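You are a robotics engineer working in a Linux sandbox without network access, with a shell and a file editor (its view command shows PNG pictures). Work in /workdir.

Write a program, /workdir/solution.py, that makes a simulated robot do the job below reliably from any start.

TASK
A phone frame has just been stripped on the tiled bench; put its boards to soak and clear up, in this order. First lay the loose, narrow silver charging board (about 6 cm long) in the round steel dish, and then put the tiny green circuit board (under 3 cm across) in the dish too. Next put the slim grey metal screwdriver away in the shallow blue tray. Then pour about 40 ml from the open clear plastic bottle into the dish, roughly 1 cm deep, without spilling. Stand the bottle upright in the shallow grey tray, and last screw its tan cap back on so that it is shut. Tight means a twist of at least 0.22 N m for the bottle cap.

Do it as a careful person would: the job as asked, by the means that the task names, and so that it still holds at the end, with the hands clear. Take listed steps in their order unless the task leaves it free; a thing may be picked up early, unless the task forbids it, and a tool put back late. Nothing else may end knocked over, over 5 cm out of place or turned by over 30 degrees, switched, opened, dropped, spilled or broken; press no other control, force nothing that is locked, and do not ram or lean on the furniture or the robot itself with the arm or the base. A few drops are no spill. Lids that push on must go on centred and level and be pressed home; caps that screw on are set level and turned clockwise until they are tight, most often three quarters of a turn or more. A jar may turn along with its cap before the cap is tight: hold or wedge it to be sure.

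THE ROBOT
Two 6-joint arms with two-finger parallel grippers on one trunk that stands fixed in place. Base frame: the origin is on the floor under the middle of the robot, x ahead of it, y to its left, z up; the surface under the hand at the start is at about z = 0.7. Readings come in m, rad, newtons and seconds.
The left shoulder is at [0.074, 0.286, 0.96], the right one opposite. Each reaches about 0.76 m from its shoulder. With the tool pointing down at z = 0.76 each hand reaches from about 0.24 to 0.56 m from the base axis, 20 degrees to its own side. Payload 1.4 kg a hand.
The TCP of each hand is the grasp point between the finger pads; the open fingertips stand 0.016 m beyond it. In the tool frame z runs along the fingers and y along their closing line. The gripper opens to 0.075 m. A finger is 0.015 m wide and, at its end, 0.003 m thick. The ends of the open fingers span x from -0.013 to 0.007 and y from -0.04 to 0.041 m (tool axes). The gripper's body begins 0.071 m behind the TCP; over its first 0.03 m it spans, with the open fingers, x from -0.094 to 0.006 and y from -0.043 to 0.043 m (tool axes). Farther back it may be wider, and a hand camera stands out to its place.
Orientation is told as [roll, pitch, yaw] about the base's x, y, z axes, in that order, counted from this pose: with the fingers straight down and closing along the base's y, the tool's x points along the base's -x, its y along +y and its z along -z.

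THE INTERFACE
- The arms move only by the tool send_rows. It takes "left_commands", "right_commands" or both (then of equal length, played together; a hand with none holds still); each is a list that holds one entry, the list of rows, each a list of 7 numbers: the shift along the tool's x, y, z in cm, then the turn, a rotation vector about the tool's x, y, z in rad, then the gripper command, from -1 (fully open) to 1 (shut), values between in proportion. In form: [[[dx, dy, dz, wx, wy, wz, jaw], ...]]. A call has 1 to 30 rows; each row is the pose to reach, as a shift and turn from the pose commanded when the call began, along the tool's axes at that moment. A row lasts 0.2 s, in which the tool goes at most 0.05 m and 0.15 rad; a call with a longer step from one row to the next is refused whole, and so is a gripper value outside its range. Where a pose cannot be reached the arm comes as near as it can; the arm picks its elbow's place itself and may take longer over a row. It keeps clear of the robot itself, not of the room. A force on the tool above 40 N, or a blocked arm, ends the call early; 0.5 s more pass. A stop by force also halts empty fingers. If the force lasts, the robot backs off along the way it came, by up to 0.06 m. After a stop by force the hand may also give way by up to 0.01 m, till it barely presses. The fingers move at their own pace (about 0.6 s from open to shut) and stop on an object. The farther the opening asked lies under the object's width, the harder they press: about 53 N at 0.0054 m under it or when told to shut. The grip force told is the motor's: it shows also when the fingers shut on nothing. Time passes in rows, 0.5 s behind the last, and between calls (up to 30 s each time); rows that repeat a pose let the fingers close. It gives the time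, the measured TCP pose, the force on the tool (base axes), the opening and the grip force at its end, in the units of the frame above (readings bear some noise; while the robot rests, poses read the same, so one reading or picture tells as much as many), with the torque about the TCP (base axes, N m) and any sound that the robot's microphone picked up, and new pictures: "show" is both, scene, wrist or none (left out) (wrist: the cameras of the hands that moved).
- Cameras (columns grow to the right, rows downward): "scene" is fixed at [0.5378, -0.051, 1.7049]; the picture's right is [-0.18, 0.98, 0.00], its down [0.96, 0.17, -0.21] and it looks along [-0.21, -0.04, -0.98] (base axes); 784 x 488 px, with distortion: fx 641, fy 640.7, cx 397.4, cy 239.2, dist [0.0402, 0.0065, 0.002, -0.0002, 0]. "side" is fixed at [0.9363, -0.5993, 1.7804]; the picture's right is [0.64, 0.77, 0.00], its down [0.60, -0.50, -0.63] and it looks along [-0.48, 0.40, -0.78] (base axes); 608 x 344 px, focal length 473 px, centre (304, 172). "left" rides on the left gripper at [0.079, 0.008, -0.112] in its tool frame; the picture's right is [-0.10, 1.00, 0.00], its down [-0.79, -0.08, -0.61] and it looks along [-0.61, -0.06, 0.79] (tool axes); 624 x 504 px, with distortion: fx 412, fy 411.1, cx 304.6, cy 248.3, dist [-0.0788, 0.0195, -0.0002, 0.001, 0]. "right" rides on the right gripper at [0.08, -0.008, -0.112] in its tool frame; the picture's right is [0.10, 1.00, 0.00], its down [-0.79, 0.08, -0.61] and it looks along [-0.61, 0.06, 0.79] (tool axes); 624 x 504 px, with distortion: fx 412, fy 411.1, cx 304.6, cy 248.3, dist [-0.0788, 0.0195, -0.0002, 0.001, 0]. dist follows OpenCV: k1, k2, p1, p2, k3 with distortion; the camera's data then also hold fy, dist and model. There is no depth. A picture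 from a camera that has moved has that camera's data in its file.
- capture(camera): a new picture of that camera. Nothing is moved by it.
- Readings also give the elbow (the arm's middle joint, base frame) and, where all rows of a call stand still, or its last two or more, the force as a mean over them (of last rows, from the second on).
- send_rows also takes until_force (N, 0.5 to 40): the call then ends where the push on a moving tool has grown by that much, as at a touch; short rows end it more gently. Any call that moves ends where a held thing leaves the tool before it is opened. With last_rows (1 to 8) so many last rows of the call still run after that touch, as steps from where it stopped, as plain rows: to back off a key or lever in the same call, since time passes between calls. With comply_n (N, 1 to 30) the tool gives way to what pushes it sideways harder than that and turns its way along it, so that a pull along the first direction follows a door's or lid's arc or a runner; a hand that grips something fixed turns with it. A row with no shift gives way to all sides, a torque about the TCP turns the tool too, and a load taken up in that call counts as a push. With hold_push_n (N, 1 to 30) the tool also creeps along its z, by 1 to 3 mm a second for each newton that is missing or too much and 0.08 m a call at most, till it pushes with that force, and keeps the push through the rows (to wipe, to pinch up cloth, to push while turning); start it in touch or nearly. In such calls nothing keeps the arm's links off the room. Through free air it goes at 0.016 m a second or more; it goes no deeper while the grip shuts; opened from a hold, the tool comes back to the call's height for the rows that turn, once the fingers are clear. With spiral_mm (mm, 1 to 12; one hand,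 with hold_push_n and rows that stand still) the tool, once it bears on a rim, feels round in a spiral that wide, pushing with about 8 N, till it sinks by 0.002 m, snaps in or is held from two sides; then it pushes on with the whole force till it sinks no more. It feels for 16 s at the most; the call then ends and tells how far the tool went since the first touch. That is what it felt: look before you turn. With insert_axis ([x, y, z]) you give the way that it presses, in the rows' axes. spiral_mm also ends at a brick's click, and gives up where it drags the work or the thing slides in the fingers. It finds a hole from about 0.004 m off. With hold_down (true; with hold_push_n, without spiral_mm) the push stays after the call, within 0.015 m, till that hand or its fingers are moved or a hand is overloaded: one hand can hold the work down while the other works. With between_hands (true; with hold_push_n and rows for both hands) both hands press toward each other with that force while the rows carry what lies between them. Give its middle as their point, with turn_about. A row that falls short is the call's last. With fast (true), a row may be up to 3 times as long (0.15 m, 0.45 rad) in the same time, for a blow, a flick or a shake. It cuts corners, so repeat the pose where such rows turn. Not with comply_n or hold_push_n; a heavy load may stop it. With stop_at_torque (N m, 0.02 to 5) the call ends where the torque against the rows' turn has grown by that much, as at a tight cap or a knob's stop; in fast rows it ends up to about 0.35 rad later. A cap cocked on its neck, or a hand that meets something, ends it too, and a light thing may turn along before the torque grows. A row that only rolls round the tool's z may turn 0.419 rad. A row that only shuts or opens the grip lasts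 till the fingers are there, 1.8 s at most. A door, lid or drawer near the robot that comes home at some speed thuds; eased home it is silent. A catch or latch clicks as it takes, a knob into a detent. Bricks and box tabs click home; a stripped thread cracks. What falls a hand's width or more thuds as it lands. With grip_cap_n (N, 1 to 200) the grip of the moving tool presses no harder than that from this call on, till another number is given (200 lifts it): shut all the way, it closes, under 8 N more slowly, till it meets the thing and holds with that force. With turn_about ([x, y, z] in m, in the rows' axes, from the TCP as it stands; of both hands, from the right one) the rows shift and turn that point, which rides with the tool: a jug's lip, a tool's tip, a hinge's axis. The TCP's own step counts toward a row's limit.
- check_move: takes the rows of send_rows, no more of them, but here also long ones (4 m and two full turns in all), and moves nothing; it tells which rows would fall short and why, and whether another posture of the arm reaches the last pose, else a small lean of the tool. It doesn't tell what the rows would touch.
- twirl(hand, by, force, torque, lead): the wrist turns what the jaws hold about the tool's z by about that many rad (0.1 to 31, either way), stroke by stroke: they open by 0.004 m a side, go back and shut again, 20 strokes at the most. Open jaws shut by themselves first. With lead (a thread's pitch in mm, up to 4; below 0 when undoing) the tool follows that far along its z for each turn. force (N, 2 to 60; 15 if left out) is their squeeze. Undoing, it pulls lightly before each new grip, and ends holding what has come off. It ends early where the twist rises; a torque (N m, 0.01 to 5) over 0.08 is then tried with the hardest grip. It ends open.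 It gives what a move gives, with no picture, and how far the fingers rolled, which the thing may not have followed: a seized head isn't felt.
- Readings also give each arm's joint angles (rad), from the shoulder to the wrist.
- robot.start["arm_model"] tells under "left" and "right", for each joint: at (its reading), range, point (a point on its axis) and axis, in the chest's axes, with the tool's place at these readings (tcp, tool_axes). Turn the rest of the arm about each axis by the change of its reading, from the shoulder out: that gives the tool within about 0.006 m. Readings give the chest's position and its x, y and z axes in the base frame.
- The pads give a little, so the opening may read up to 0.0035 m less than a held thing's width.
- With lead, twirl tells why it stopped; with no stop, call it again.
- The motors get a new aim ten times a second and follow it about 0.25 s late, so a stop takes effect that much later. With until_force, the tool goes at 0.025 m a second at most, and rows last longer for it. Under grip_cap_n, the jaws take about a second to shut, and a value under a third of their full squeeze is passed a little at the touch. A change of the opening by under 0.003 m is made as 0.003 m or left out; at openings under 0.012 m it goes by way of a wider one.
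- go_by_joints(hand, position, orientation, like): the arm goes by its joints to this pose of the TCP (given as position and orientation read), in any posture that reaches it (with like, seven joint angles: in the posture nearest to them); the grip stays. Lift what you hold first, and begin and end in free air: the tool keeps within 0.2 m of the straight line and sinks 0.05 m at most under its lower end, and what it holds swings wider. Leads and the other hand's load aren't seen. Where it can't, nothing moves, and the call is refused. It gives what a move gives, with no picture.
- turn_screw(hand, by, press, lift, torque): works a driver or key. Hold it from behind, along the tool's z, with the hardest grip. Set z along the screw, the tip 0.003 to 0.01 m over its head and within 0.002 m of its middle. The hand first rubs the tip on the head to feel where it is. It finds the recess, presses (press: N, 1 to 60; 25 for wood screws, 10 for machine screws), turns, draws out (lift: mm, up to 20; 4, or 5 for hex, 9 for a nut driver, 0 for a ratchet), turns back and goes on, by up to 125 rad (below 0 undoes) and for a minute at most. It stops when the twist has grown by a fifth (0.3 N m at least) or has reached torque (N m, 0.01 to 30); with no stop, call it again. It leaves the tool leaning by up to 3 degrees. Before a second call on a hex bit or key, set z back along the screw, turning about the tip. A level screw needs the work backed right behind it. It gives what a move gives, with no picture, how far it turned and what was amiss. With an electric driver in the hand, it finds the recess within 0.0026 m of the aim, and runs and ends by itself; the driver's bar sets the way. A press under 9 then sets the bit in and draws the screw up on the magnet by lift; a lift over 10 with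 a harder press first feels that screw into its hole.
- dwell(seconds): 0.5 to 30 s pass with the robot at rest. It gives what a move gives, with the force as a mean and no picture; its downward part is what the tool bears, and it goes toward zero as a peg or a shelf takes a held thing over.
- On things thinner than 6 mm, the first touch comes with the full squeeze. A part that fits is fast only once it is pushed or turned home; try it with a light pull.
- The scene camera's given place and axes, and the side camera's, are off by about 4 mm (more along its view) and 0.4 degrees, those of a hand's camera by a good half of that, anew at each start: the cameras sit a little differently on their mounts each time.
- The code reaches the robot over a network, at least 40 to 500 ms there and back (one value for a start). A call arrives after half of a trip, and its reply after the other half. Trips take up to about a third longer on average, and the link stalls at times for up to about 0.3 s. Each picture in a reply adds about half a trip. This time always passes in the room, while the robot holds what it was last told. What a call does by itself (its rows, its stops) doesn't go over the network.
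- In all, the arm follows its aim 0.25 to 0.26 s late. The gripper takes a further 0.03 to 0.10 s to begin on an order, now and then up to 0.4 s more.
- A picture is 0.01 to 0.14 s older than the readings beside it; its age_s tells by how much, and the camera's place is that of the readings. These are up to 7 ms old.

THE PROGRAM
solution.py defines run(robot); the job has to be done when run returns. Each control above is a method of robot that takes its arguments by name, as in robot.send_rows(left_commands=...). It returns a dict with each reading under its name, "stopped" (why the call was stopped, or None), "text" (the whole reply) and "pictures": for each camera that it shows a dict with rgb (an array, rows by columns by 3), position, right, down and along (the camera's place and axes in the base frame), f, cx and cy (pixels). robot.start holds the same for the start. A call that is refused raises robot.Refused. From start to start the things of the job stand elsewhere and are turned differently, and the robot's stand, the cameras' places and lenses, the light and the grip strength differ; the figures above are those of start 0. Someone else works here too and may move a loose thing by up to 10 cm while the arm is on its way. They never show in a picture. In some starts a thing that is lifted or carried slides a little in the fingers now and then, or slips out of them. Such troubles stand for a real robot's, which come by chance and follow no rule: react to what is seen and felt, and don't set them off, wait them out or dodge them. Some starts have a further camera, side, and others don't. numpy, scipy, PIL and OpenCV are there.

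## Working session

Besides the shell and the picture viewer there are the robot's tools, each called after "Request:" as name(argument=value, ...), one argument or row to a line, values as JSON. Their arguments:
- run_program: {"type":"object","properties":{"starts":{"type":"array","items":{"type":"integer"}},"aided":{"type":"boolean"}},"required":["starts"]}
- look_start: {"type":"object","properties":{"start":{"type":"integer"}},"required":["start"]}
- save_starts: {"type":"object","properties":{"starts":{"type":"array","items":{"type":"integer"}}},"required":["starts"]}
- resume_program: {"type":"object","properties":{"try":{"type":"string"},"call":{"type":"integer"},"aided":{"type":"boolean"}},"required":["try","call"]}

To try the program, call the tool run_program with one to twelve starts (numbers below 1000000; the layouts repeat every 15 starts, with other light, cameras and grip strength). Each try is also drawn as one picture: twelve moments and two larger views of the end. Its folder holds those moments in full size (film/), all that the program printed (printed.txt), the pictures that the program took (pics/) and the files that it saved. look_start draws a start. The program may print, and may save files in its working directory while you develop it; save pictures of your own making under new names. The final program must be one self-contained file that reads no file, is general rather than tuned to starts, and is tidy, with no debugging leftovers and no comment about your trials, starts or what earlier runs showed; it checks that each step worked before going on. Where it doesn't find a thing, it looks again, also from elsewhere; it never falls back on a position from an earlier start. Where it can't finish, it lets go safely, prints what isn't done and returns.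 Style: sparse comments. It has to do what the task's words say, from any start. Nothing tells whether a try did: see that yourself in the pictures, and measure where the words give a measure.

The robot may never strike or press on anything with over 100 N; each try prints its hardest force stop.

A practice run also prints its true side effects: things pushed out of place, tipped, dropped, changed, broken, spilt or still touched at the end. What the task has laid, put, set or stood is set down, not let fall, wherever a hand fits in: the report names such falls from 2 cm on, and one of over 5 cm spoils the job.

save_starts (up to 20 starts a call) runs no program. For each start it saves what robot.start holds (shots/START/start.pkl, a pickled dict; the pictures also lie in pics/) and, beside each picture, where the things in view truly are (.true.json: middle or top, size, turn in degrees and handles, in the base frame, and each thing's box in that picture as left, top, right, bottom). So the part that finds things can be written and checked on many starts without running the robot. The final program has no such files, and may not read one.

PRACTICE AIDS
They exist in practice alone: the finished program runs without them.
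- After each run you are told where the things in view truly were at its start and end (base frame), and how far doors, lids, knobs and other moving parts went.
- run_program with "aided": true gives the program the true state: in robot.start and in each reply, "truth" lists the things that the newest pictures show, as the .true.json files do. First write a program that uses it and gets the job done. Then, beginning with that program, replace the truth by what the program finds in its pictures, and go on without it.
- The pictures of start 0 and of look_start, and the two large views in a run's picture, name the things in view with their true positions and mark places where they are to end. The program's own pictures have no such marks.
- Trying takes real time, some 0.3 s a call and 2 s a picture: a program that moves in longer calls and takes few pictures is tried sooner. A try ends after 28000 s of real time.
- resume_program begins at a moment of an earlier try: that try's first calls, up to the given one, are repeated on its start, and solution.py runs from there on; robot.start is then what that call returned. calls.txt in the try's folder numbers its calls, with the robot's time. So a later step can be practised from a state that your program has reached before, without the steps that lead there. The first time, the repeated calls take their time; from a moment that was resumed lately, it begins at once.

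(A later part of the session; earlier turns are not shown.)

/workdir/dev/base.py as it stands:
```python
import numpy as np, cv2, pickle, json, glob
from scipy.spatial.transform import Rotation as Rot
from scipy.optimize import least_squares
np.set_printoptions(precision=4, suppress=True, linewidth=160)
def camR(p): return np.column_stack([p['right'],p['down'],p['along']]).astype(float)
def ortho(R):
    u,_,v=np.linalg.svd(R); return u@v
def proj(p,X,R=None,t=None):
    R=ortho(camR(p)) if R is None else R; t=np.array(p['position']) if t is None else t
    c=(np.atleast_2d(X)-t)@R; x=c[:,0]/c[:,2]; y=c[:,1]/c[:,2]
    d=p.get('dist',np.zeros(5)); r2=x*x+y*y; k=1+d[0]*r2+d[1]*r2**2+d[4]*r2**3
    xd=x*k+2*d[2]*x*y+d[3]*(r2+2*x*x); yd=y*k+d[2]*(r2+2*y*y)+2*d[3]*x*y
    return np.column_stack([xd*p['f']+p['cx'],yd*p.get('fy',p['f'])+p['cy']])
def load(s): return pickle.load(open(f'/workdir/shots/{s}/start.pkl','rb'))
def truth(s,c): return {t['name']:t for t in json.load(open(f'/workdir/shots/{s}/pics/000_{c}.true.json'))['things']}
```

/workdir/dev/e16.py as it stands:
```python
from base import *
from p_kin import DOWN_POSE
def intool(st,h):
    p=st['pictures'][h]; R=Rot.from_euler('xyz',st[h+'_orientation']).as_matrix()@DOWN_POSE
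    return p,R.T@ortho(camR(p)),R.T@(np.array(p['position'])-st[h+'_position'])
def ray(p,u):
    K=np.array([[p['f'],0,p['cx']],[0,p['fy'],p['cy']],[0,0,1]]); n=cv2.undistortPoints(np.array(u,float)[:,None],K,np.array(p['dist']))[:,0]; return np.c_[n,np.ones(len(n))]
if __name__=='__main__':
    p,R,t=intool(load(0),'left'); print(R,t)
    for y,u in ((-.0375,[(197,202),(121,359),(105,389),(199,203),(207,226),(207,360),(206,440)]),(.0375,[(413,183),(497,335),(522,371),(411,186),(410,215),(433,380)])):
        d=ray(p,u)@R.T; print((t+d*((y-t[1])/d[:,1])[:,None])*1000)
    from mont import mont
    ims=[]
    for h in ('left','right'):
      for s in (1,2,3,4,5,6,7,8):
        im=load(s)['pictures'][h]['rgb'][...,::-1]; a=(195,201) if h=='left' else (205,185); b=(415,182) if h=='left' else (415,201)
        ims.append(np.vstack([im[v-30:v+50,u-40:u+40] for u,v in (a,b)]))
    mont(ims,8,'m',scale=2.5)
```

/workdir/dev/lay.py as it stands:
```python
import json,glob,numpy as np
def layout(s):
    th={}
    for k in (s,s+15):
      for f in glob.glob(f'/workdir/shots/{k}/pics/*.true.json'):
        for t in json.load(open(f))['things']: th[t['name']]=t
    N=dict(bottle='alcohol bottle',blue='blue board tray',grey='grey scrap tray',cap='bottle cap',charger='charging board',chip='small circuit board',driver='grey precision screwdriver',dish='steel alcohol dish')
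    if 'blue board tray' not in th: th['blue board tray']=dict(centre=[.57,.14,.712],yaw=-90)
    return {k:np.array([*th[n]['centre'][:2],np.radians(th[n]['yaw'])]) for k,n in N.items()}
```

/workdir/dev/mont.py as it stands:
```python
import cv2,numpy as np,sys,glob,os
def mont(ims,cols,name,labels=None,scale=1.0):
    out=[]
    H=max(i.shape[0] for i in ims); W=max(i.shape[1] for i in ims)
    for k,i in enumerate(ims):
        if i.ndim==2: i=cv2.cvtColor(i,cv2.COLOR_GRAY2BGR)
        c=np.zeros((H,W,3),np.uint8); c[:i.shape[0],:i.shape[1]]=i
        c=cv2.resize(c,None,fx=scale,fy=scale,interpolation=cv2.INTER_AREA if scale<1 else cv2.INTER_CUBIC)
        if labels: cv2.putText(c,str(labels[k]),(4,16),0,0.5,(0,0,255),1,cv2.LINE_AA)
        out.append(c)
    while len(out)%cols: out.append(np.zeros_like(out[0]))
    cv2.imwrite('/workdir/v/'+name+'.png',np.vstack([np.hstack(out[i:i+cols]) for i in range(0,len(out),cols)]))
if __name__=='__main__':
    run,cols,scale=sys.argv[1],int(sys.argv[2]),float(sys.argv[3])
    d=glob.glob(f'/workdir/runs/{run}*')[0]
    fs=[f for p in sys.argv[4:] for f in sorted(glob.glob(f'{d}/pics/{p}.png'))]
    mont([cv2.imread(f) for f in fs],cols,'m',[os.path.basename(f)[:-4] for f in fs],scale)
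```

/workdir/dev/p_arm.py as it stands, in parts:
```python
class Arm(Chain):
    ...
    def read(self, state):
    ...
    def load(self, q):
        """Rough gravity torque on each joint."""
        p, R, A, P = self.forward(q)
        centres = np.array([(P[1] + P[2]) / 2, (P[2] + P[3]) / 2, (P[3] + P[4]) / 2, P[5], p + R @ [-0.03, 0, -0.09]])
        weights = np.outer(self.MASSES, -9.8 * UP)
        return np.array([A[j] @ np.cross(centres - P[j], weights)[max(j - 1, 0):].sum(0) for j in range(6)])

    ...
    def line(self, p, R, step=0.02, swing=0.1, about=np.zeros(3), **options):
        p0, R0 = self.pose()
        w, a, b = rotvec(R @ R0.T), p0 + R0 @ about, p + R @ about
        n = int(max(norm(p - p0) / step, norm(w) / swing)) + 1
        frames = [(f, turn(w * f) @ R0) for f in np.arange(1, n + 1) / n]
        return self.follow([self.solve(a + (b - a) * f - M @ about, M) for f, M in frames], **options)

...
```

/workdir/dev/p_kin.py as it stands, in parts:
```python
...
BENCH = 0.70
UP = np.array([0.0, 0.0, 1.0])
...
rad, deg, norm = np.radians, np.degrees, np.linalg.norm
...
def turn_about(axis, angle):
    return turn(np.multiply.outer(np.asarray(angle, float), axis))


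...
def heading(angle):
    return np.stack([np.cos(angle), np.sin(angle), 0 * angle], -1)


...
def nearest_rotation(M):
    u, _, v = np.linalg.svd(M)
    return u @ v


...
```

```bash
cd /workdir/dev; cat > ds.py <<'E'
import pickle,glob,numpy as np
RUNS={16:'014_start16',22:'014_start22',17:'016_start17',23:'017_start23',26:'017_start26',27:'017_start27',29:'017_start29',35:'017_start35',39:'017_start39'}
N=dict(bottle='alcohol bottle',blue='blue board tray',grey='grey scrap tray',cap='bottle cap',charger='charging board',chip='small circuit board',driver='grey precision screwdriver',dish='steel alcohol dish',phone='stripped phone frame',can='empty red can')
def data(s):
    L=pickle.load(open(f'/workdir/runs/{RUNS[s]}/log.pkl','rb')); T={}
    for n,k,o in L:
        for t in o.get('truth') or []: T[t['name']]=t
    tr={k:np.array([*T[n]['centre'][:2],np.radians(T[n]['yaw'])]) for k,n in N.items() if n in T}
    if 'blue' not in tr: tr['blue']=np.array([*(tr['cap'][:2]+[.18,.2]),-np.pi/2])
    tr.setdefault('phone',np.array([*(tr['cap'][:2]+[.26,-.04]),-np.pi/2])); tr.setdefault('can',np.array([*(tr['cap'][:2]+[.226,.414]),0]))
    caps=[(k['camera'],o) for n,k,o in L if n=='capture']
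    return L[0][2],caps,tr
E
python3 - <<'E'
from ds import *
from mont import mont
st,caps,tr=data(29)
c=[(c,o) for c,o in caps if c in('left','right')]
mont([o['pictures'][k]['rgb'][...,::-1] for k,o in c],5,'m',[k+' '+o['tag'] for k,o in c],.62)
E
```

```text
(no output)
```

View /workdir/v/m.png

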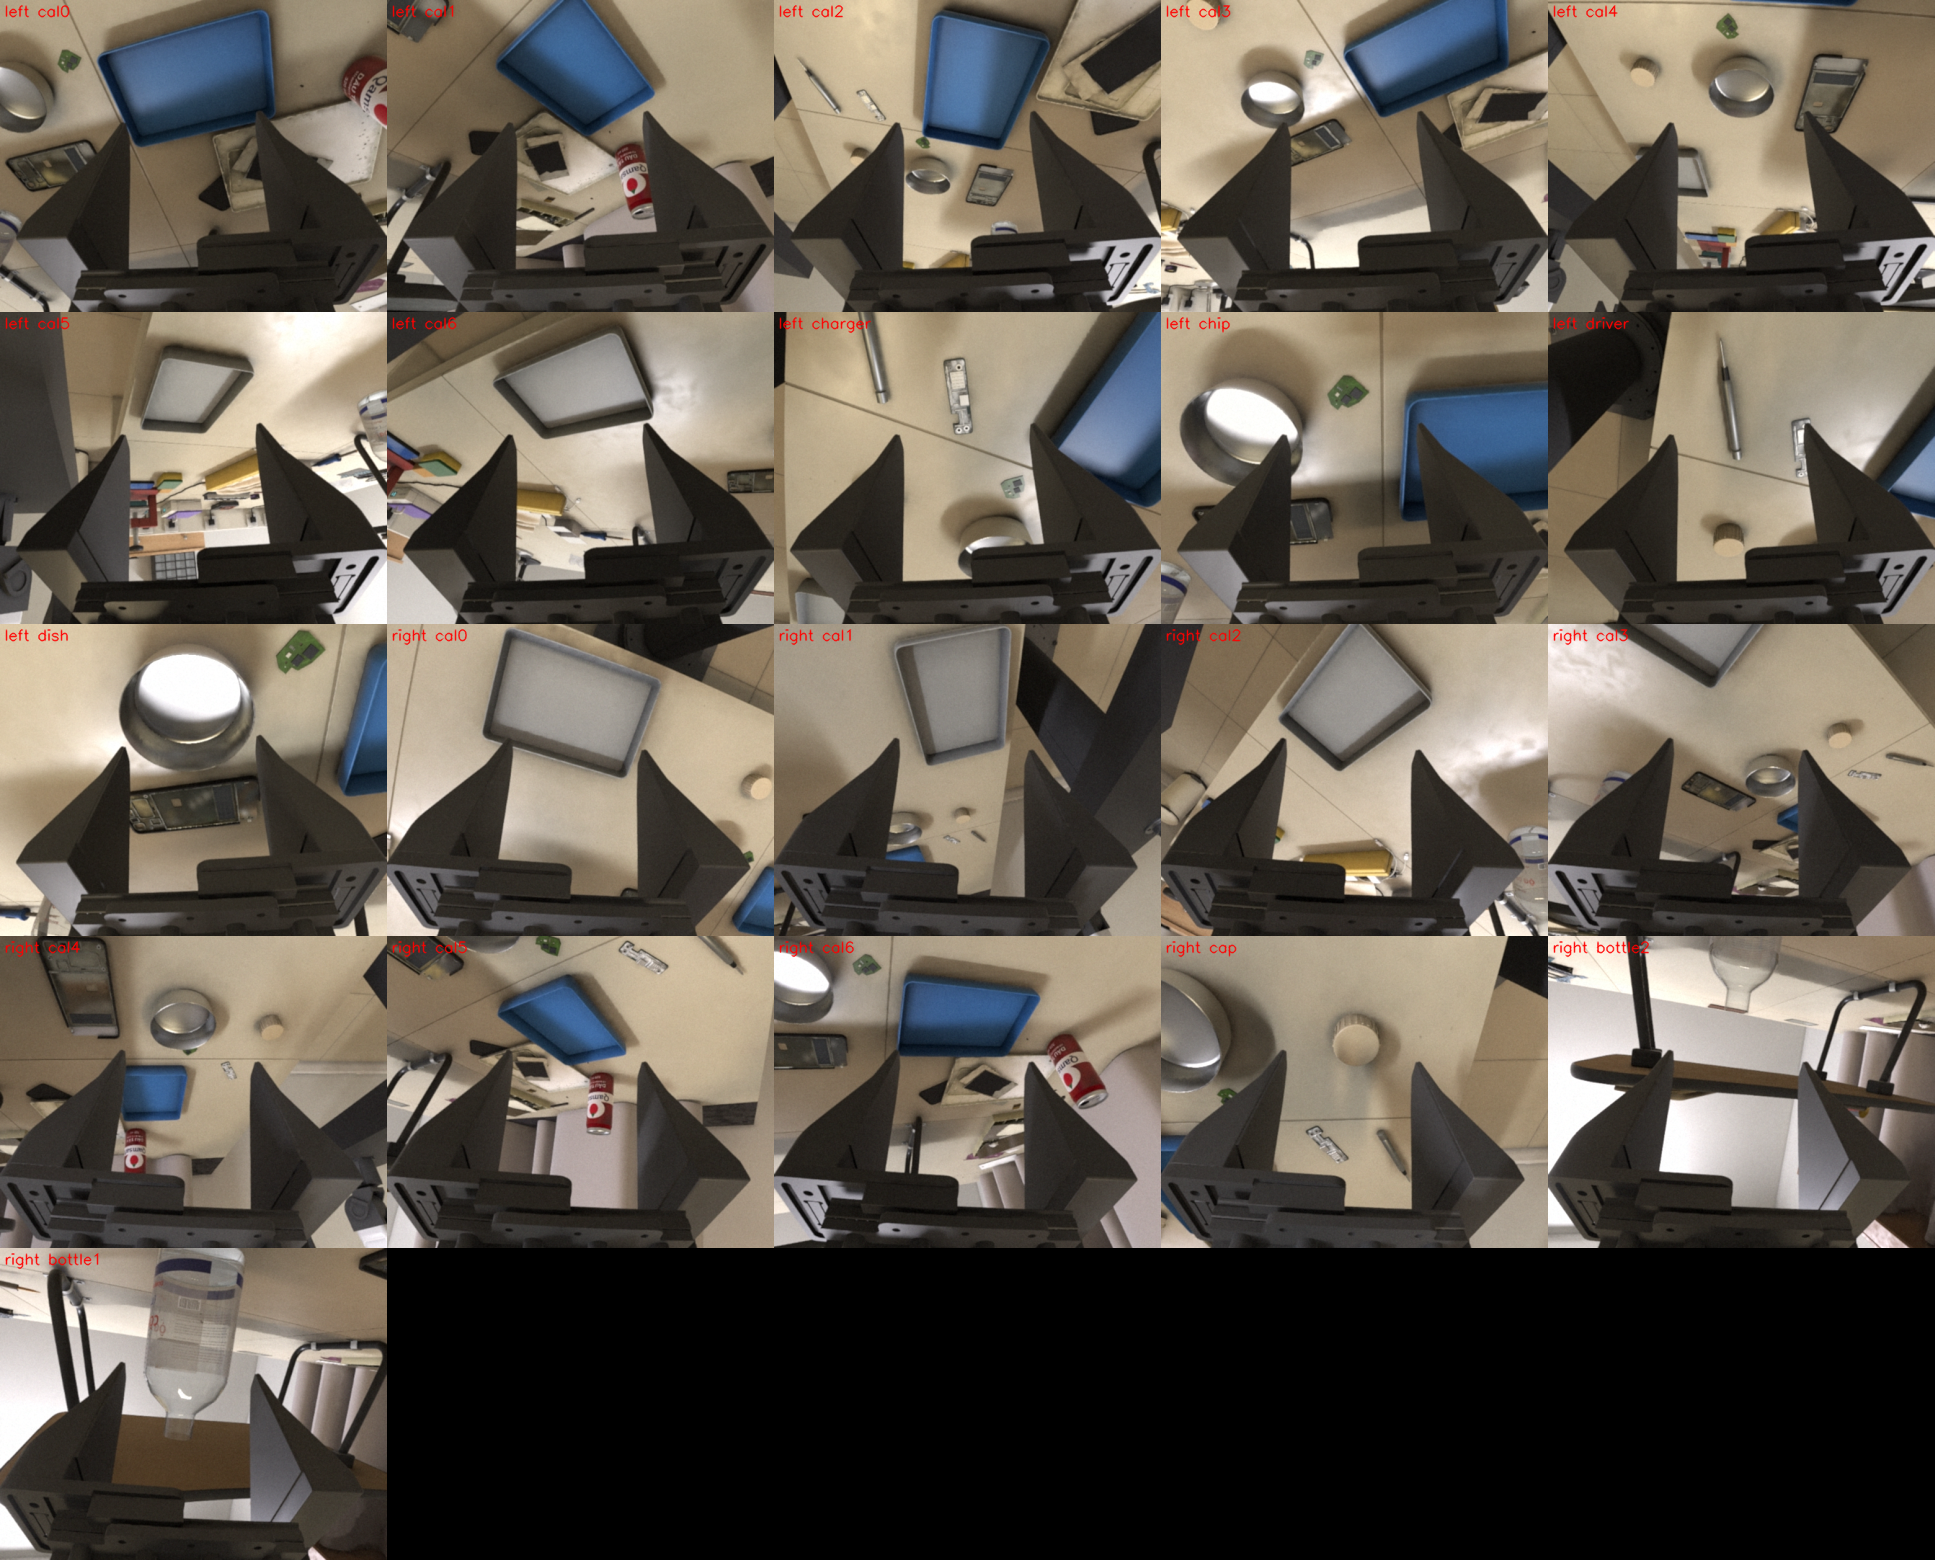

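```bash
cd /workdir/dev; cat > e17.py <<'E'
from base import *
from ds import *
from mont import mont
ims=[]
for s in RUNS:
    st,caps,tr=data(s); p=caps[0][1]['pictures']['scene']
    x,y=np.meshgrid(np.arange(.78,.15,-.001),np.arange(.48,-.46,-.001),indexing='ij')
    u=proj(p,np.c_[x.ravel(),y.ravel(),np.full(x.size,.703)]).astype(np.float32).reshape(*x.shape,2)
    ims.append(cv2.remap(p['rgb'][...,::-1].copy(),u[...,0],u[...,1],cv2.INTER_CUBIC)); print(s,p['position'],p['f'],p['rgb'].shape,'side' in st['pictures'])
mont(ims,3,'m',list(RUNS),.68)
E
python3 e17.py
```

```text
16 [ 0.3881 -0.083   1.6895] 436.3 (488, 784, 3) True
22 [0.3171 0.2538 2.0293] 659.1 (488, 784, 3) True
17 [ 0.0713 -0.0421  1.6643] 659.1 (488, 784, 3) True
23 [0.4843 0.238  2.0965] 659.1 (488, 784, 3) True
26 [ 0.5065 -0.2776  1.7004] 503.3 (488, 784, 3) True
27 [ 0.5086 -0.1835  2.081 ] 619.0 (488, 784, 3) True
29 [ 0.4776 -0.1725  1.7245] 453.9 (488, 784, 3) True
35 [ 0.692  -0.2575  2.0863] 558.0 (488, 784, 3) True
39 [0.6553 0.1056 1.6764] 646.5 (488, 784, 3) True
```

View /workdir/v/m.png

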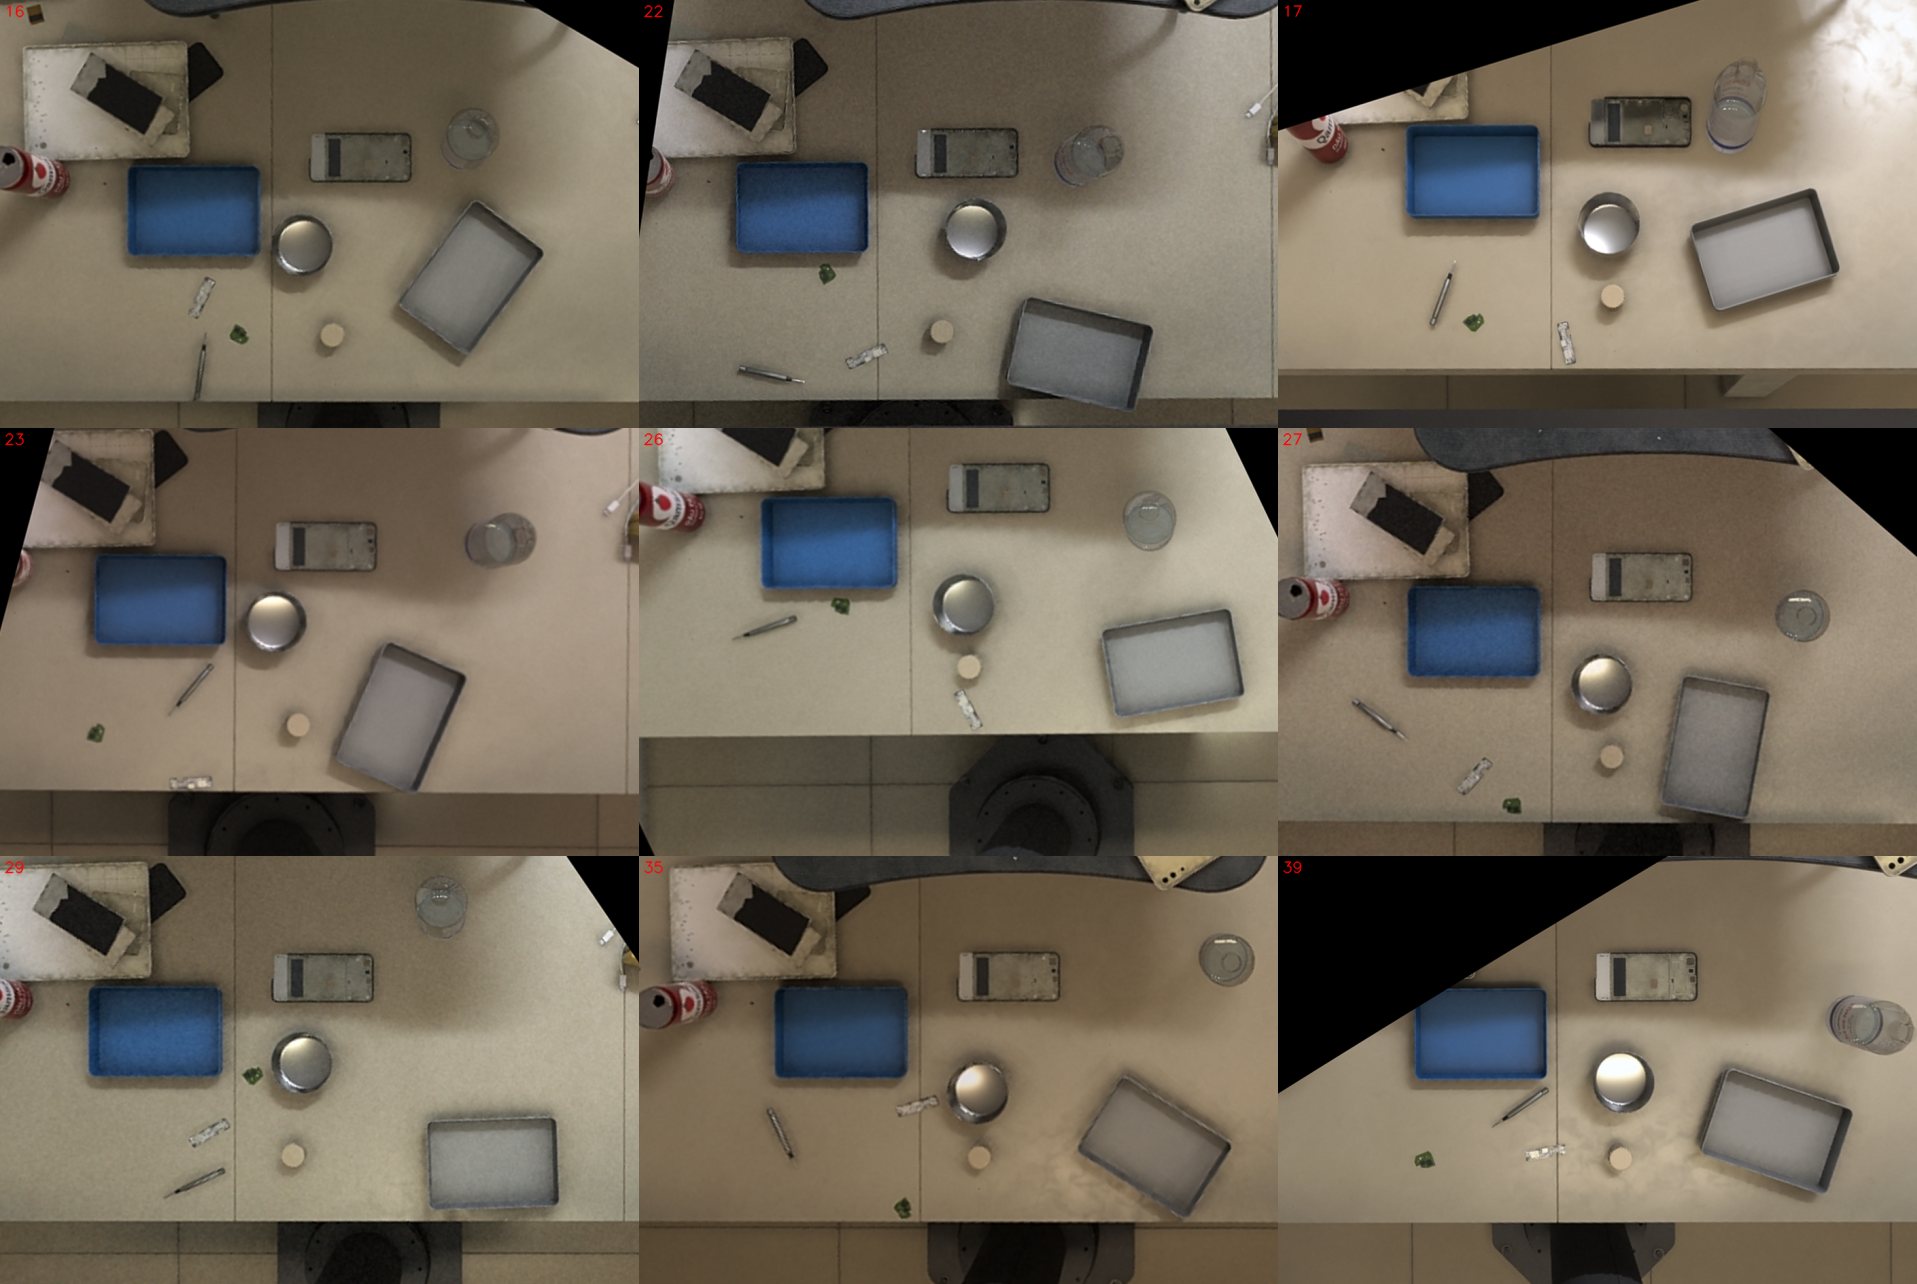

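```bash
cd /workdir/dev; python3 - <<'E'
from ds import *
from mont import mont
import cv2
ims=[]
for s in (16,17,23,26,35,39):
    st,caps,tr=data(s)
    for k,o in caps:
        if o.get('tag') in('charger','chip','driver','cap'): ims.append(o['pictures'][k]['rgb'][10:250,200:420,::-1])
mont(ims,8,'m',None,1.1)
E
```

```text
(no output)
```

View /workdir/v/m.png

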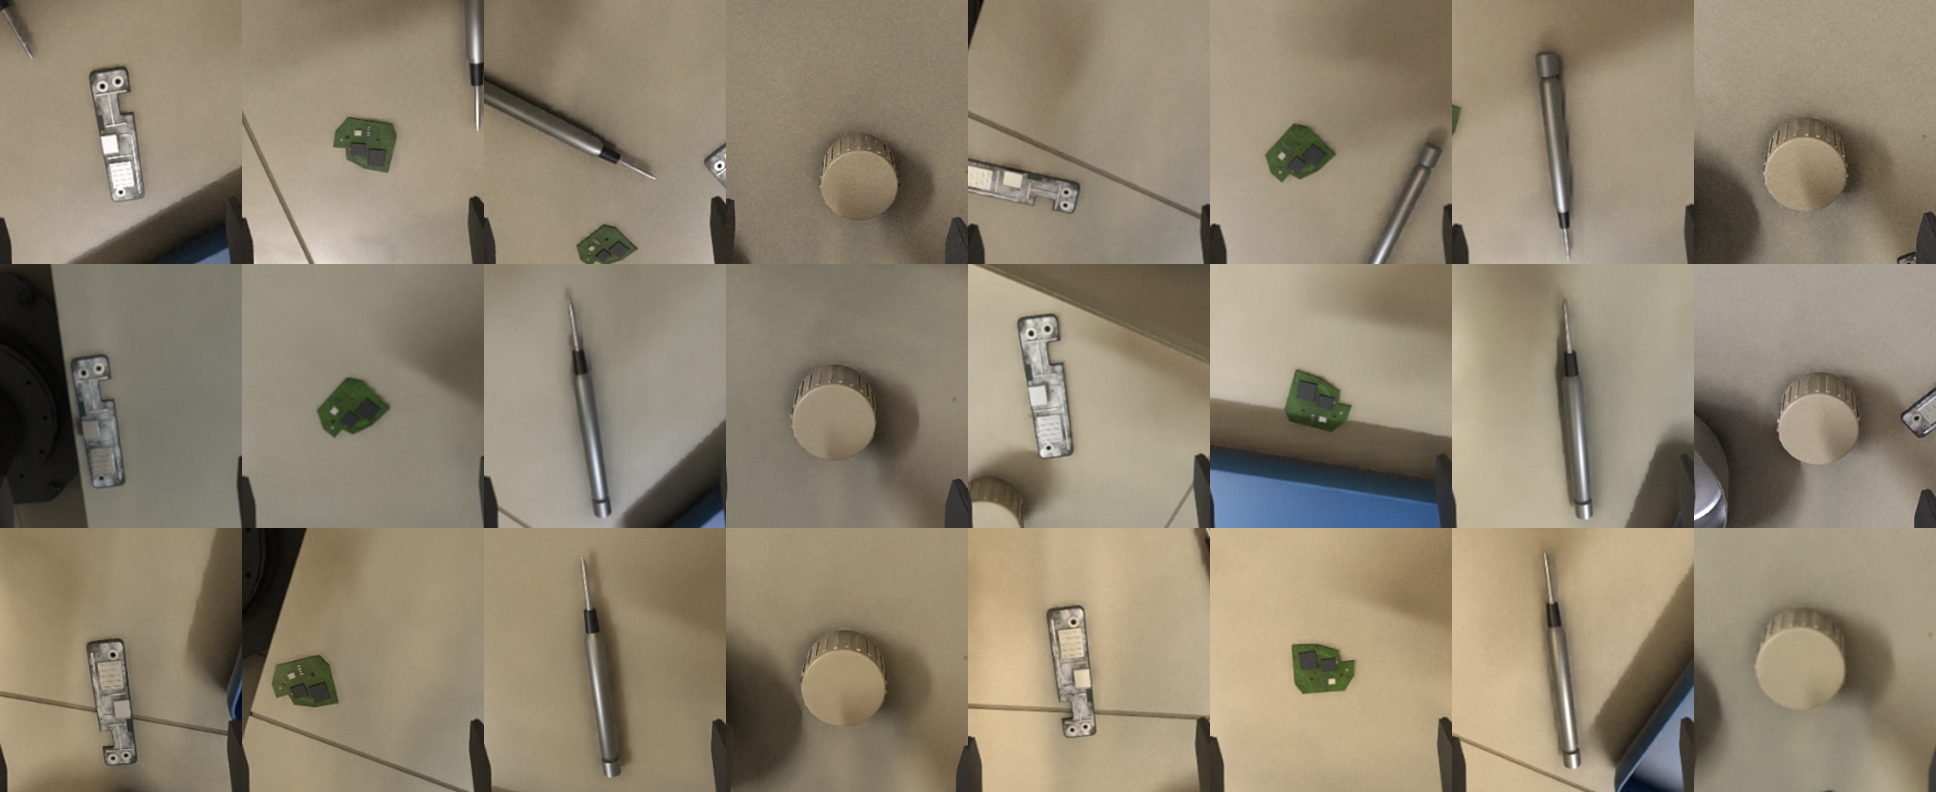

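```bash
cd /workdir/dev; python3 - <<'E'
from ds import *
from e16 import *
from mont import mont
ims=[]
for s in (35,):
    st,caps,tr=data(s)
    for k,o in caps:
        if o.get('tag') in('chip','cap'):
            im=o['pictures'][k]['rgb'][...,::-1]
            g=(255*(im/255.)**.55).astype(np.uint8)
            ims.append(g[160:504])
            p,R,t=intool(st,k); print(k,t,p['f'],p['cx'],p['cy'],p['dist']); print(R)
mont(ims,1,'m',None,2.2)
for s in range(0,20,2):
    st=load(s); p,R,t=intool(st,'left'); print(s,t,p['f'],p['fy'],p['cx'],p['cy'],p['dist'][:2],st['left_grip_width'],R[:,2])
E
```

```text
left [ 0.0795  0.008  -0.1126] 412.0 304.6 248.3 [-0.0788  0.0195 -0.0002  0.001   0.    ]
[[-0.098  -0.7876 -0.6084]
 [ 0.9952 -0.078  -0.0592]
 [-0.0008 -0.6112  0.7915]]
right [ 0.0798 -0.0072 -0.1121] 412.0 304.6 248.3 [-0.0788  0.0195 -0.0002  0.001   0.    ]
[[ 0.0958 -0.7876 -0.6087]
 [ 0.9954  0.0759  0.0585]
 [ 0.0002 -0.6115  0.7912]]
0 [ 0.0793  0.0076 -0.1124] 412.0 411.1 304.6 248.3 [-0.0788  0.0195] 0.075 [-0.6084 -0.0589  0.7915]
2 [ 0.08    0.0078 -0.1125] 412.0 411.1 304.6 248.3 [-0.0788  0.0195] 0.0749 [-0.6113 -0.0589  0.7892]
4 [ 0.0792  0.0075 -0.1126] 412.0 411.1 304.6 248.3 [-0.0788  0.0195] 0.075 [-0.608  -0.0597  0.7917]
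6 [ 0.0793  0.0071 -0.1126] 412.0 411.1 304.6 248.3 [-0.0788  0.0195] 0.0749 [-0.61   -0.0603  0.7901]
8 [ 0.0793  0.0072 -0.1129] 412.0 411.1 304.6 248.3 [-0.0788  0.0195] 0.075 [-0.6086 -0.0603  0.7911]
10 [ 0.0796  0.0079 -0.1123] 412.0 411.1 304.6 248.3 [-0.0788  0.0195] 0.0751 [-0.6094 -0.0589  0.7907]
12 [ 0.0795  0.0083 -0.1125] 412.0 411.1 304.6 248.3 [-0.0788  0.0195] 0.075 [-0.6095 -0.0603  0.7905]
14 [ 0.0799  0.0079 -0.1124] 412.0 411.1 304.6 248.3 [-0.0788  0.0195] 0.0749 [-0.6104 -0.0603  0.7898]
16 [ 0.0793  0.0076 -0.1126] 412.0 411.1 304.6 248.3 [-0.0788  0.0195] 0.075 [-0.6086 -0.0595  0.7912]
18 [ 0.0792  0.0076 -0.1128] 412.0 411.1 304.6 248.3 [-0.0788  0.0195] 0.0749 [-0.6082 -0.0596  0.7915]
```

View /workdir/v/m.png

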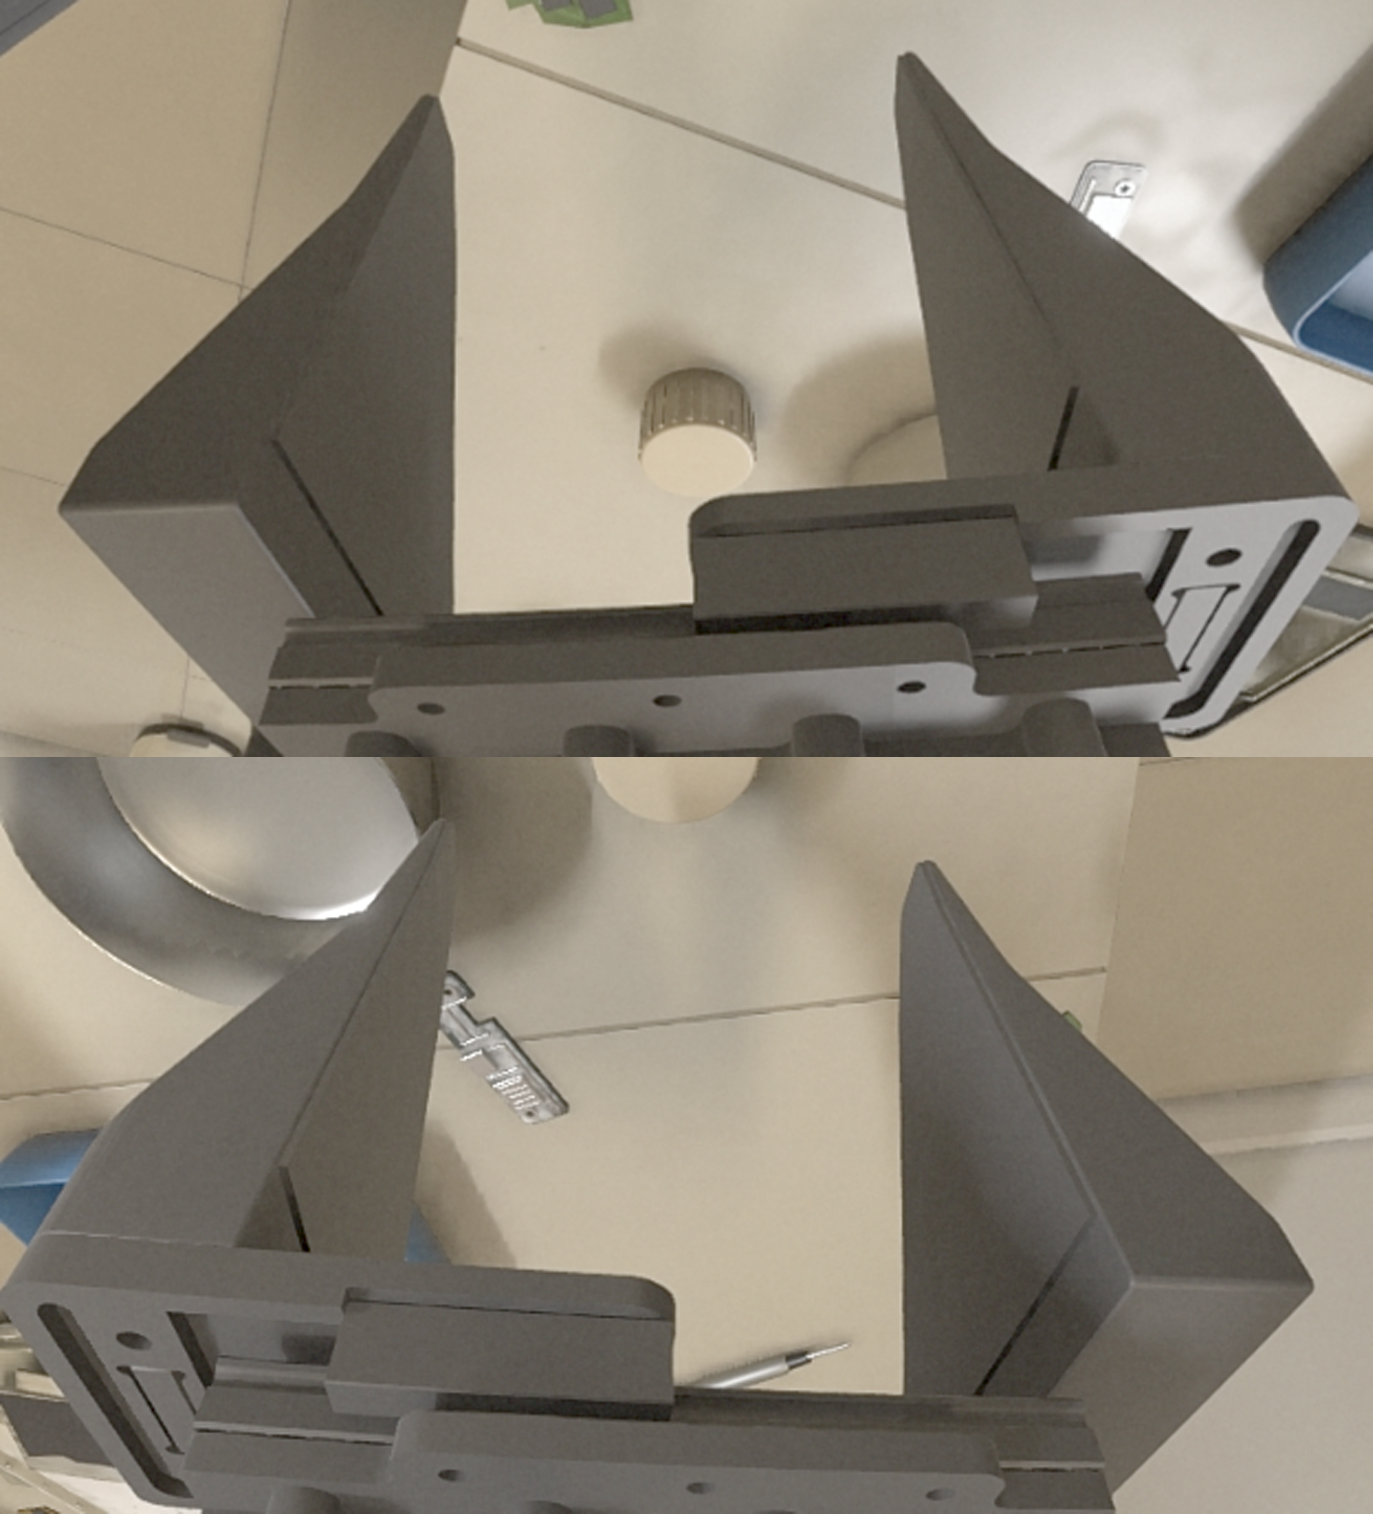

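```bash
cd /workdir/dev; cat > p_view.py <<'E'


def rounded(length, width, radius):
    arcs = np.linspace(0, np.pi / 2, 9) + np.arange(4)[:, None] * np.pi / 2
    corners = np.array([[1, 1], [-1, 1], [-1, -1], [1, -1]]) * [length / 2 - radius, width / 2 - radius]
    return (corners[:, None] + radius * heading(arcs)[..., :2]).reshape(-1, 2)


def disc(radius):
    return rounded(2 * radius, 2 * radius, radius)


def along(line, count):
    """Evenly spaced points of a polyline, and its directions there."""
    way = np.r_[0, np.cumsum(norm(np.diff(line, axis=0), axis=1) + 1e-9)]
    at = (np.arange(count) + 0.5) / count * way[-1]
    before, points, after = (np.column_stack([np.interp(at + d, way, c) for c in line.T]) for d in (-3e-4, 0, 3e-4))
    return points, (after - before) / norm(after - before, axis=1)[:, None]


class Shape:
    """An outline, the height at which it shows, and the cues that set it off from its surroundings."""

    def __init__(self, outline, height, period, inside, around, taper=None):
        self.outline, self.height, self.period, self.taper = np.array(outline, float), height, rad(period), taper
        self.inside, self.around = inside, around
        self.radius = norm(self.outline, axis=1).max()
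        closed = np.c_[self.outline, np.zeros(len(self.outline))][np.r_[:len(self.outline), 0]]
        self.points, self.tangents = along(closed, int(np.clip(self.radius * 1100, 40, 100)))
        self.normals = np.cross(self.tangents, UP)


CHIP = np.array([[14, -12], [14, 12], [-14, 12], [-14, -12]]) / 1000
DRIVER = np.array([[-49.5, -4], [17, -4], [27, -2.5], [28, -1.2], [49.5, -0.8], [49.5, 0.8], [28, 1.2], [27, 2.5], [17, 4], [-49.5, 4]]) / 1000
SHAPES = {
    "blue tray": Shape(rounded(0.19, 0.13, 0.012), 0.024, 180, dict(blue=1), dict(blue=-0.5), taper=0.005),
    "grey tray": Shape(rounded(0.19, 0.13, 0.012), 0.024, 180, dict(grey=0.4, busy=-0.5, blue=-1), dict(), taper=0.005),
    "phone": Shape(rounded(0.15, 0.072, 0.008), 0.005, 180, dict(busy=0.5, blue=-1), dict(busy=-0.3), taper=0),
    "dish": Shape(disc(0.0435), 0.032, 0, dict(busy=0.4, grey=0.2), dict(busy=-0.3)),
    "can": Shape(disc(0.027), 0.02, 0, dict(red=1.5), dict()),
    "bottle": Shape(disc(0.0355), 0.02, 0, dict(grey=0.6, busy=0.3), dict(busy=-0.4)),
    "chip": Shape(CHIP, 0.001, 180, dict(green=1), dict(green=-0.5, busy=-0.4)),
    "charger": Shape(rounded(0.062, 0.016, 0.002), 0.002, 180, dict(busy=0.5, grey=0.3, dark=-0.3), dict(busy=-0.8)),
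    "screwdriver": Shape(DRIVER, 0.004, 360, dict(busy=0.4, dark=0.4), dict(busy=-0.8, dark=-0.2)),
    "cap": Shape(disc(0.016), 0.022, 0, dict(busy=-0.5, grey=-0.5, dark=-0.3, blue=-1), dict(busy=-0.3)),
}


def ramp(value, low, high):
    return np.clip((value - low) / (high - low), 0, 1)


class View:
    """A picture as log brightness, blueness and greenness, with the pose of its camera."""

    MIX = np.array([[0.33, 0.34, 0.33], [-1, 0, 1], [-0.5, 1, -0.5]], np.float32)

    def __init__(self, picture):
        light = np.log(cv2.GaussianBlur(picture["rgb"].astype(np.float32), (0, 0), 0.7) + 10)
        self.image = light @ self.MIX.T
        self.free = np.ones(light.shape[:2], np.uint8)
        self.focus = np.array([picture["f"], picture.get("fy", picture["f"])])
        self.centre = np.array([picture["cx"], picture["cy"]])
        self.dist = np.array(picture.get("dist", np.zeros(5)))
        self.t = np.array(picture["position"], float)
        self.R = nearest_rotation(np.column_stack([picture["right"], picture["down"], picture["along"]]))
        self.given = self.t, self.R

    def project(self, points):
        c = (points - self.t) @ self.R
        x, y = np.moveaxis(np.clip(c[..., :2] / np.maximum(c[..., 2:], 1e-3), -1.3, 1.3), -1, 0)
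        k1, k2, p1, p2, k3 = self.dist
        r = x * x + y * y
        scale = 1 + r * (k1 + r * (k2 + r * k3))
        bent = [x * scale + 2 * p1 * x * y + p2 * (r + 2 * x * x), y * scale + 2 * p2 * x * y + p1 * (r + 2 * y * y)]
        return np.stack(bent, -1) * self.focus + self.centre

    def shows(self, pixels):
        return map_coordinates(self.free, [pixels[..., 1], pixels[..., 0]], order=0) > 0

    def sample(self, pixels, image=None):
        u = pixels.astype(np.float32)
        image = self.image if image is None else image
        return cv2.remap(image, u[..., 0], u[..., 1], cv2.INTER_LINEAR, borderMode=cv2.BORDER_REPLICATE)

    def cues(self, low, high, z, step):
        """Cue maps of the level plane at height z, rows along x and columns along y."""
        x, y = np.meshgrid(*(np.arange(a, b, step) for a, b in zip(low, high)), indexing="ij")
        pixels = self.project(np.dstack([x, y, np.full(x.shape, z)]))
        seen = self.shows(pixels)
        if seen.sum() < 400:
            return None
        zoom = np.median(norm(np.diff(pixels, axis=1), axis=2)[seen[:, 1:]])
        plan = self.sample(pixels, cv2.GaussianBlur(self.image, (0, 0), max(zoom * 0.4, 0.1)))
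        light, blue, green = np.moveaxis(plan, 2, 0)
        slope = (cv2.Sobel(plan, -1, 0, 1) + 1j * cv2.Sobel(plan, -1, 1, 0)) / 8
        edge = slope[..., 0] ** 2 + 0.5 * slope[..., 1] ** 2 + slope[..., 2] ** 2
        edge /= abs(edge) + max(9 * np.median(abs(edge[seen])), 0.012 ** 2)
        bench = seen & (blue <= np.percentile(blue[seen], 50))
        blue, green = blue - np.median(blue[bench]), green - np.median(green[bench])
        level = np.uint8(np.clip(np.where(seen, light, np.median(light[seen])) * 45, 0, 255))
        light = light - cv2.medianBlur(level, int(0.025 / step) * 2 + 1) / 45
        maps = dict(blue=ramp(blue, 0.6, 1.0), grey=ramp(blue, 0.05, 0.2) - ramp(blue, 0.6, 1.0),
                    green=ramp(green, 0.04, 0.14) * ramp(-blue, -0.6, -0.4), red=ramp(-green, 0.2, 0.4),
                    dark=ramp(-light, 0.08, 0.35), busy=abs(edge), edge=edge)
        return {name: m * seen for name, m in maps.items()}, seen, np.dstack([x, y])

    def scores(self, name, low, high, step):
        """For each place in the box, how well the thing fits there, and at which yaw."""
        shape = SHAPES[name]
        half = int((shape.radius + 0.016) / step)
        found = self.cues(np.subtract(low, half * step), np.add(high, half * step), BENCH + shape.height, step)
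        if found is None:
            return None
        maps, seen, places = found
        layers = [maps["edge"].real, maps["edge"].imag]
        layers += [sum((w * maps[cue] for cue, w in cues.items()), 0 * maps["busy"]) for cues in (shape.inside, shape.around)]
        layers = [np.float32(layer) for layer in layers]
        best, yaws = np.full(seen.shape, -9.0), np.zeros(seen.shape)
        for yaw in np.linspace(0, shape.period, int(shape.period * shape.radius / step / 2) + 1, endpoint=False):
            M = turn_about(UP, yaw)[:2].T
            kernels = np.zeros((2 * half + 1, 2 * half + 1), np.complex64)
            points, normals = shape.points @ M / step + half, shape.normals @ M
            np.add.at(kernels, tuple(np.int32(np.round(points.T))), (normals @ [1, 1j]) ** 2 / len(points))
            body = np.zeros(kernels.shape, np.uint8)
            cv2.fillPoly(body, [np.int32((shape.outline @ M[:2] / step + half)[:, ::-1] * 16)], 1, shift=4)
            depth = (cv2.distanceTransform(body, cv2.DIST_L2, 5) - cv2.distanceTransform(1 - body, cv2.DIST_L2, 5)) * step
            inside, around = depth > min(0.003, depth.max() / 3), (depth < -0.006) & (depth > -0.014)
            kernels = [kernels.real, kernels.imag, inside / inside.sum(), around / around.sum()]
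            score = sum(cv2.filter2D(layer, -1, np.float32(kernel)) for layer, kernel in zip(layers, kernels))
            yaws[score > best], best = yaw, np.maximum(score, best)
        core = np.s_[half:-half, half:-half]
        return best[core], np.dstack([places, yaws])[core]
E
cat > lib.py <<'E'
import sys,os,pickle,time
_src=''.join(open('/workdir/dev/'+f).read() for f in os.environ.get('PARTS','p_kin.py p_arm.py p_view.py p_world.py').split() if os.path.exists('/workdir/dev/'+f))
exec(compile(_src,'all','exec'))
np.set_printoptions(precision=4, suppress=True, linewidth=170)
from ds import data,RUNS
from mont import mont
from lay import layout
KEY={'blue tray':'blue','grey tray':'grey','screwdriver':'driver'}
def truths(tr):
    out={}
    for n in SHAPES:
        k=KEY.get(n,n)
        if k in tr: out[n]=tr[k]+[0,0,np.pi/2*(n in('charger','phone'))]
    return out
class Fake:
    def __init__(s,st): s.start=st
def load(s): return pickle.load(open(f'/workdir/shots/{s}/start.pkl','rb'))
E
cat > t1.py <<'E'
from lib import *
for s in RUNS:
    st,caps,tr=data(s); T=truths(tr); v=View(caps[0][1]['pictures']['scene']); line=''
    t0=time.time()
    for n in SHAPES:
        sc,pl=v.scores(n,[.17,-.48],[.78,.5],.002 if SHAPES[n].radius>.06 else .0015)
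        d=norm(pl[...,:2]-T[n][:2],axis=2); a=np.where(d<.015,sc,-9); b=np.where(d>.03,sc,-9); k=np.unravel_index(a.argmax(),a.shape); j=np.unravel_index(b.argmax(),a.shape)
        near=min(T,key=lambda m:norm(T[m][:2]-pl[j][:2])-SHAPES[m].radius); near=near if norm(T[near][:2]-pl[j][:2])<SHAPES[near].radius+.02 else '%.2f,%.2f'%tuple(pl[j][:2])
        line+=' | %s %.2f/%.2f %s'%(n[:4],a[k],b[j],near[:9] if b[j]>a[k]-.25 else '')
    print(s,line,round(time.time()-t0,1))
E
python3 t1.py
```

```text
16  | blue 1.81/1.08  | grey 1.04/0.69  | phon 1.04/0.80 0.64,0.30 | dish 1.09/0.66  | can 0.78/0.87 can | bott 0.88/1.06 0.53,0.46 | chip 1.47/1.00  | char 0.99/0.76 0.68,0.44 | scre 0.97/1.52 0.78,-0.2 | cap 0.66/0.13  19.2
22  | blue 1.66/1.00  | grey 1.14/0.61  | phon 0.99/0.70  | dish 1.07/0.69  | can 0.38/0.49 0.67,0.23 | bott 0.76/0.94 dish | chip 1.27/0.82  | char 0.92/0.83 grey tray | scre 1.23/1.48 0.78,-0.2 | cap 0.63/0.11  18.8
17  | blue 1.88/1.32  | grey 1.11/0.97 grey tray | phon 1.17/0.90  | dish 1.25/0.99  | can 0.76/0.73 dish | bott 1.05/1.31 dish | chip 1.47/0.49  | char 1.04/0.86 screwdriv | scre 1.06/1.13 grey tray | cap 0.65/0.19  18.1
23  | blue 1.67/1.08  | grey 1.12/0.84  | phon 1.09/0.69  | dish 1.20/0.68  | can 0.37/0.56 dish | bott 1.16/1.26 bottle | chip 1.44/0.87  | char 0.98/0.85 phone | scre 1.04/1.30 grey tray | cap 0.69/0.19  18.3
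26  | blue 1.91/1.31  | grey 1.11/0.87 grey tray | phon 1.05/0.74  | dish 1.12/0.82  | can 0.65/1.04 can | bott 1.14/1.19 0.67,0.49 | chip 1.36/0.33  | char 0.86/0.84 grey tray | scre 1.21/1.26 grey tray | cap 0.67/0.13  18.5
27  | blue 1.71/1.03  | grey 0.99/0.63  | phon 0.99/0.73  | dish 1.08/0.60  | can 0.65/0.70 can | bott 1.08/0.90 dish | chip 1.43/0.98  | char 0.95/0.78 screwdriv | scre 1.08/1.38 0.74,-0.1 | cap 0.68/0.15  19.0
29  | blue 1.85/1.17  | grey 0.97/0.70  | phon 0.97/0.76 0.69,0.35 | dish 1.09/0.65  | can 0.59/0.97 can | bott 0.85/1.02 dish | chip 1.39/0.64  | char 0.87/0.79 phone | scre 1.15/1.36 grey tray | cap 0.67/0.16  19.5
35  | blue 1.79/1.30  | grey 1.03/0.65  | phon 1.02/0.78 phone | dish 1.07/0.89 bottle | can 0.82/0.80 can | bott 1.31/1.06  | chip 1.31/0.40  | char 0.96/0.83 screwdriv | scre 0.75/1.26 grey tray | cap 0.59/0.10  20.3
39  | blue 1.59/1.06  | grey 1.09/0.71  | phon 1.13/0.85  | dish 1.25/0.82  | can 0.00/0.60 dish | bott 1.33/1.25 dish | chip 1.47/0.34  | char 0.94/0.85 grey tray | scre 1.17/1.43 0.78,-0.1 | cap 0.58/0.18  20.1
```

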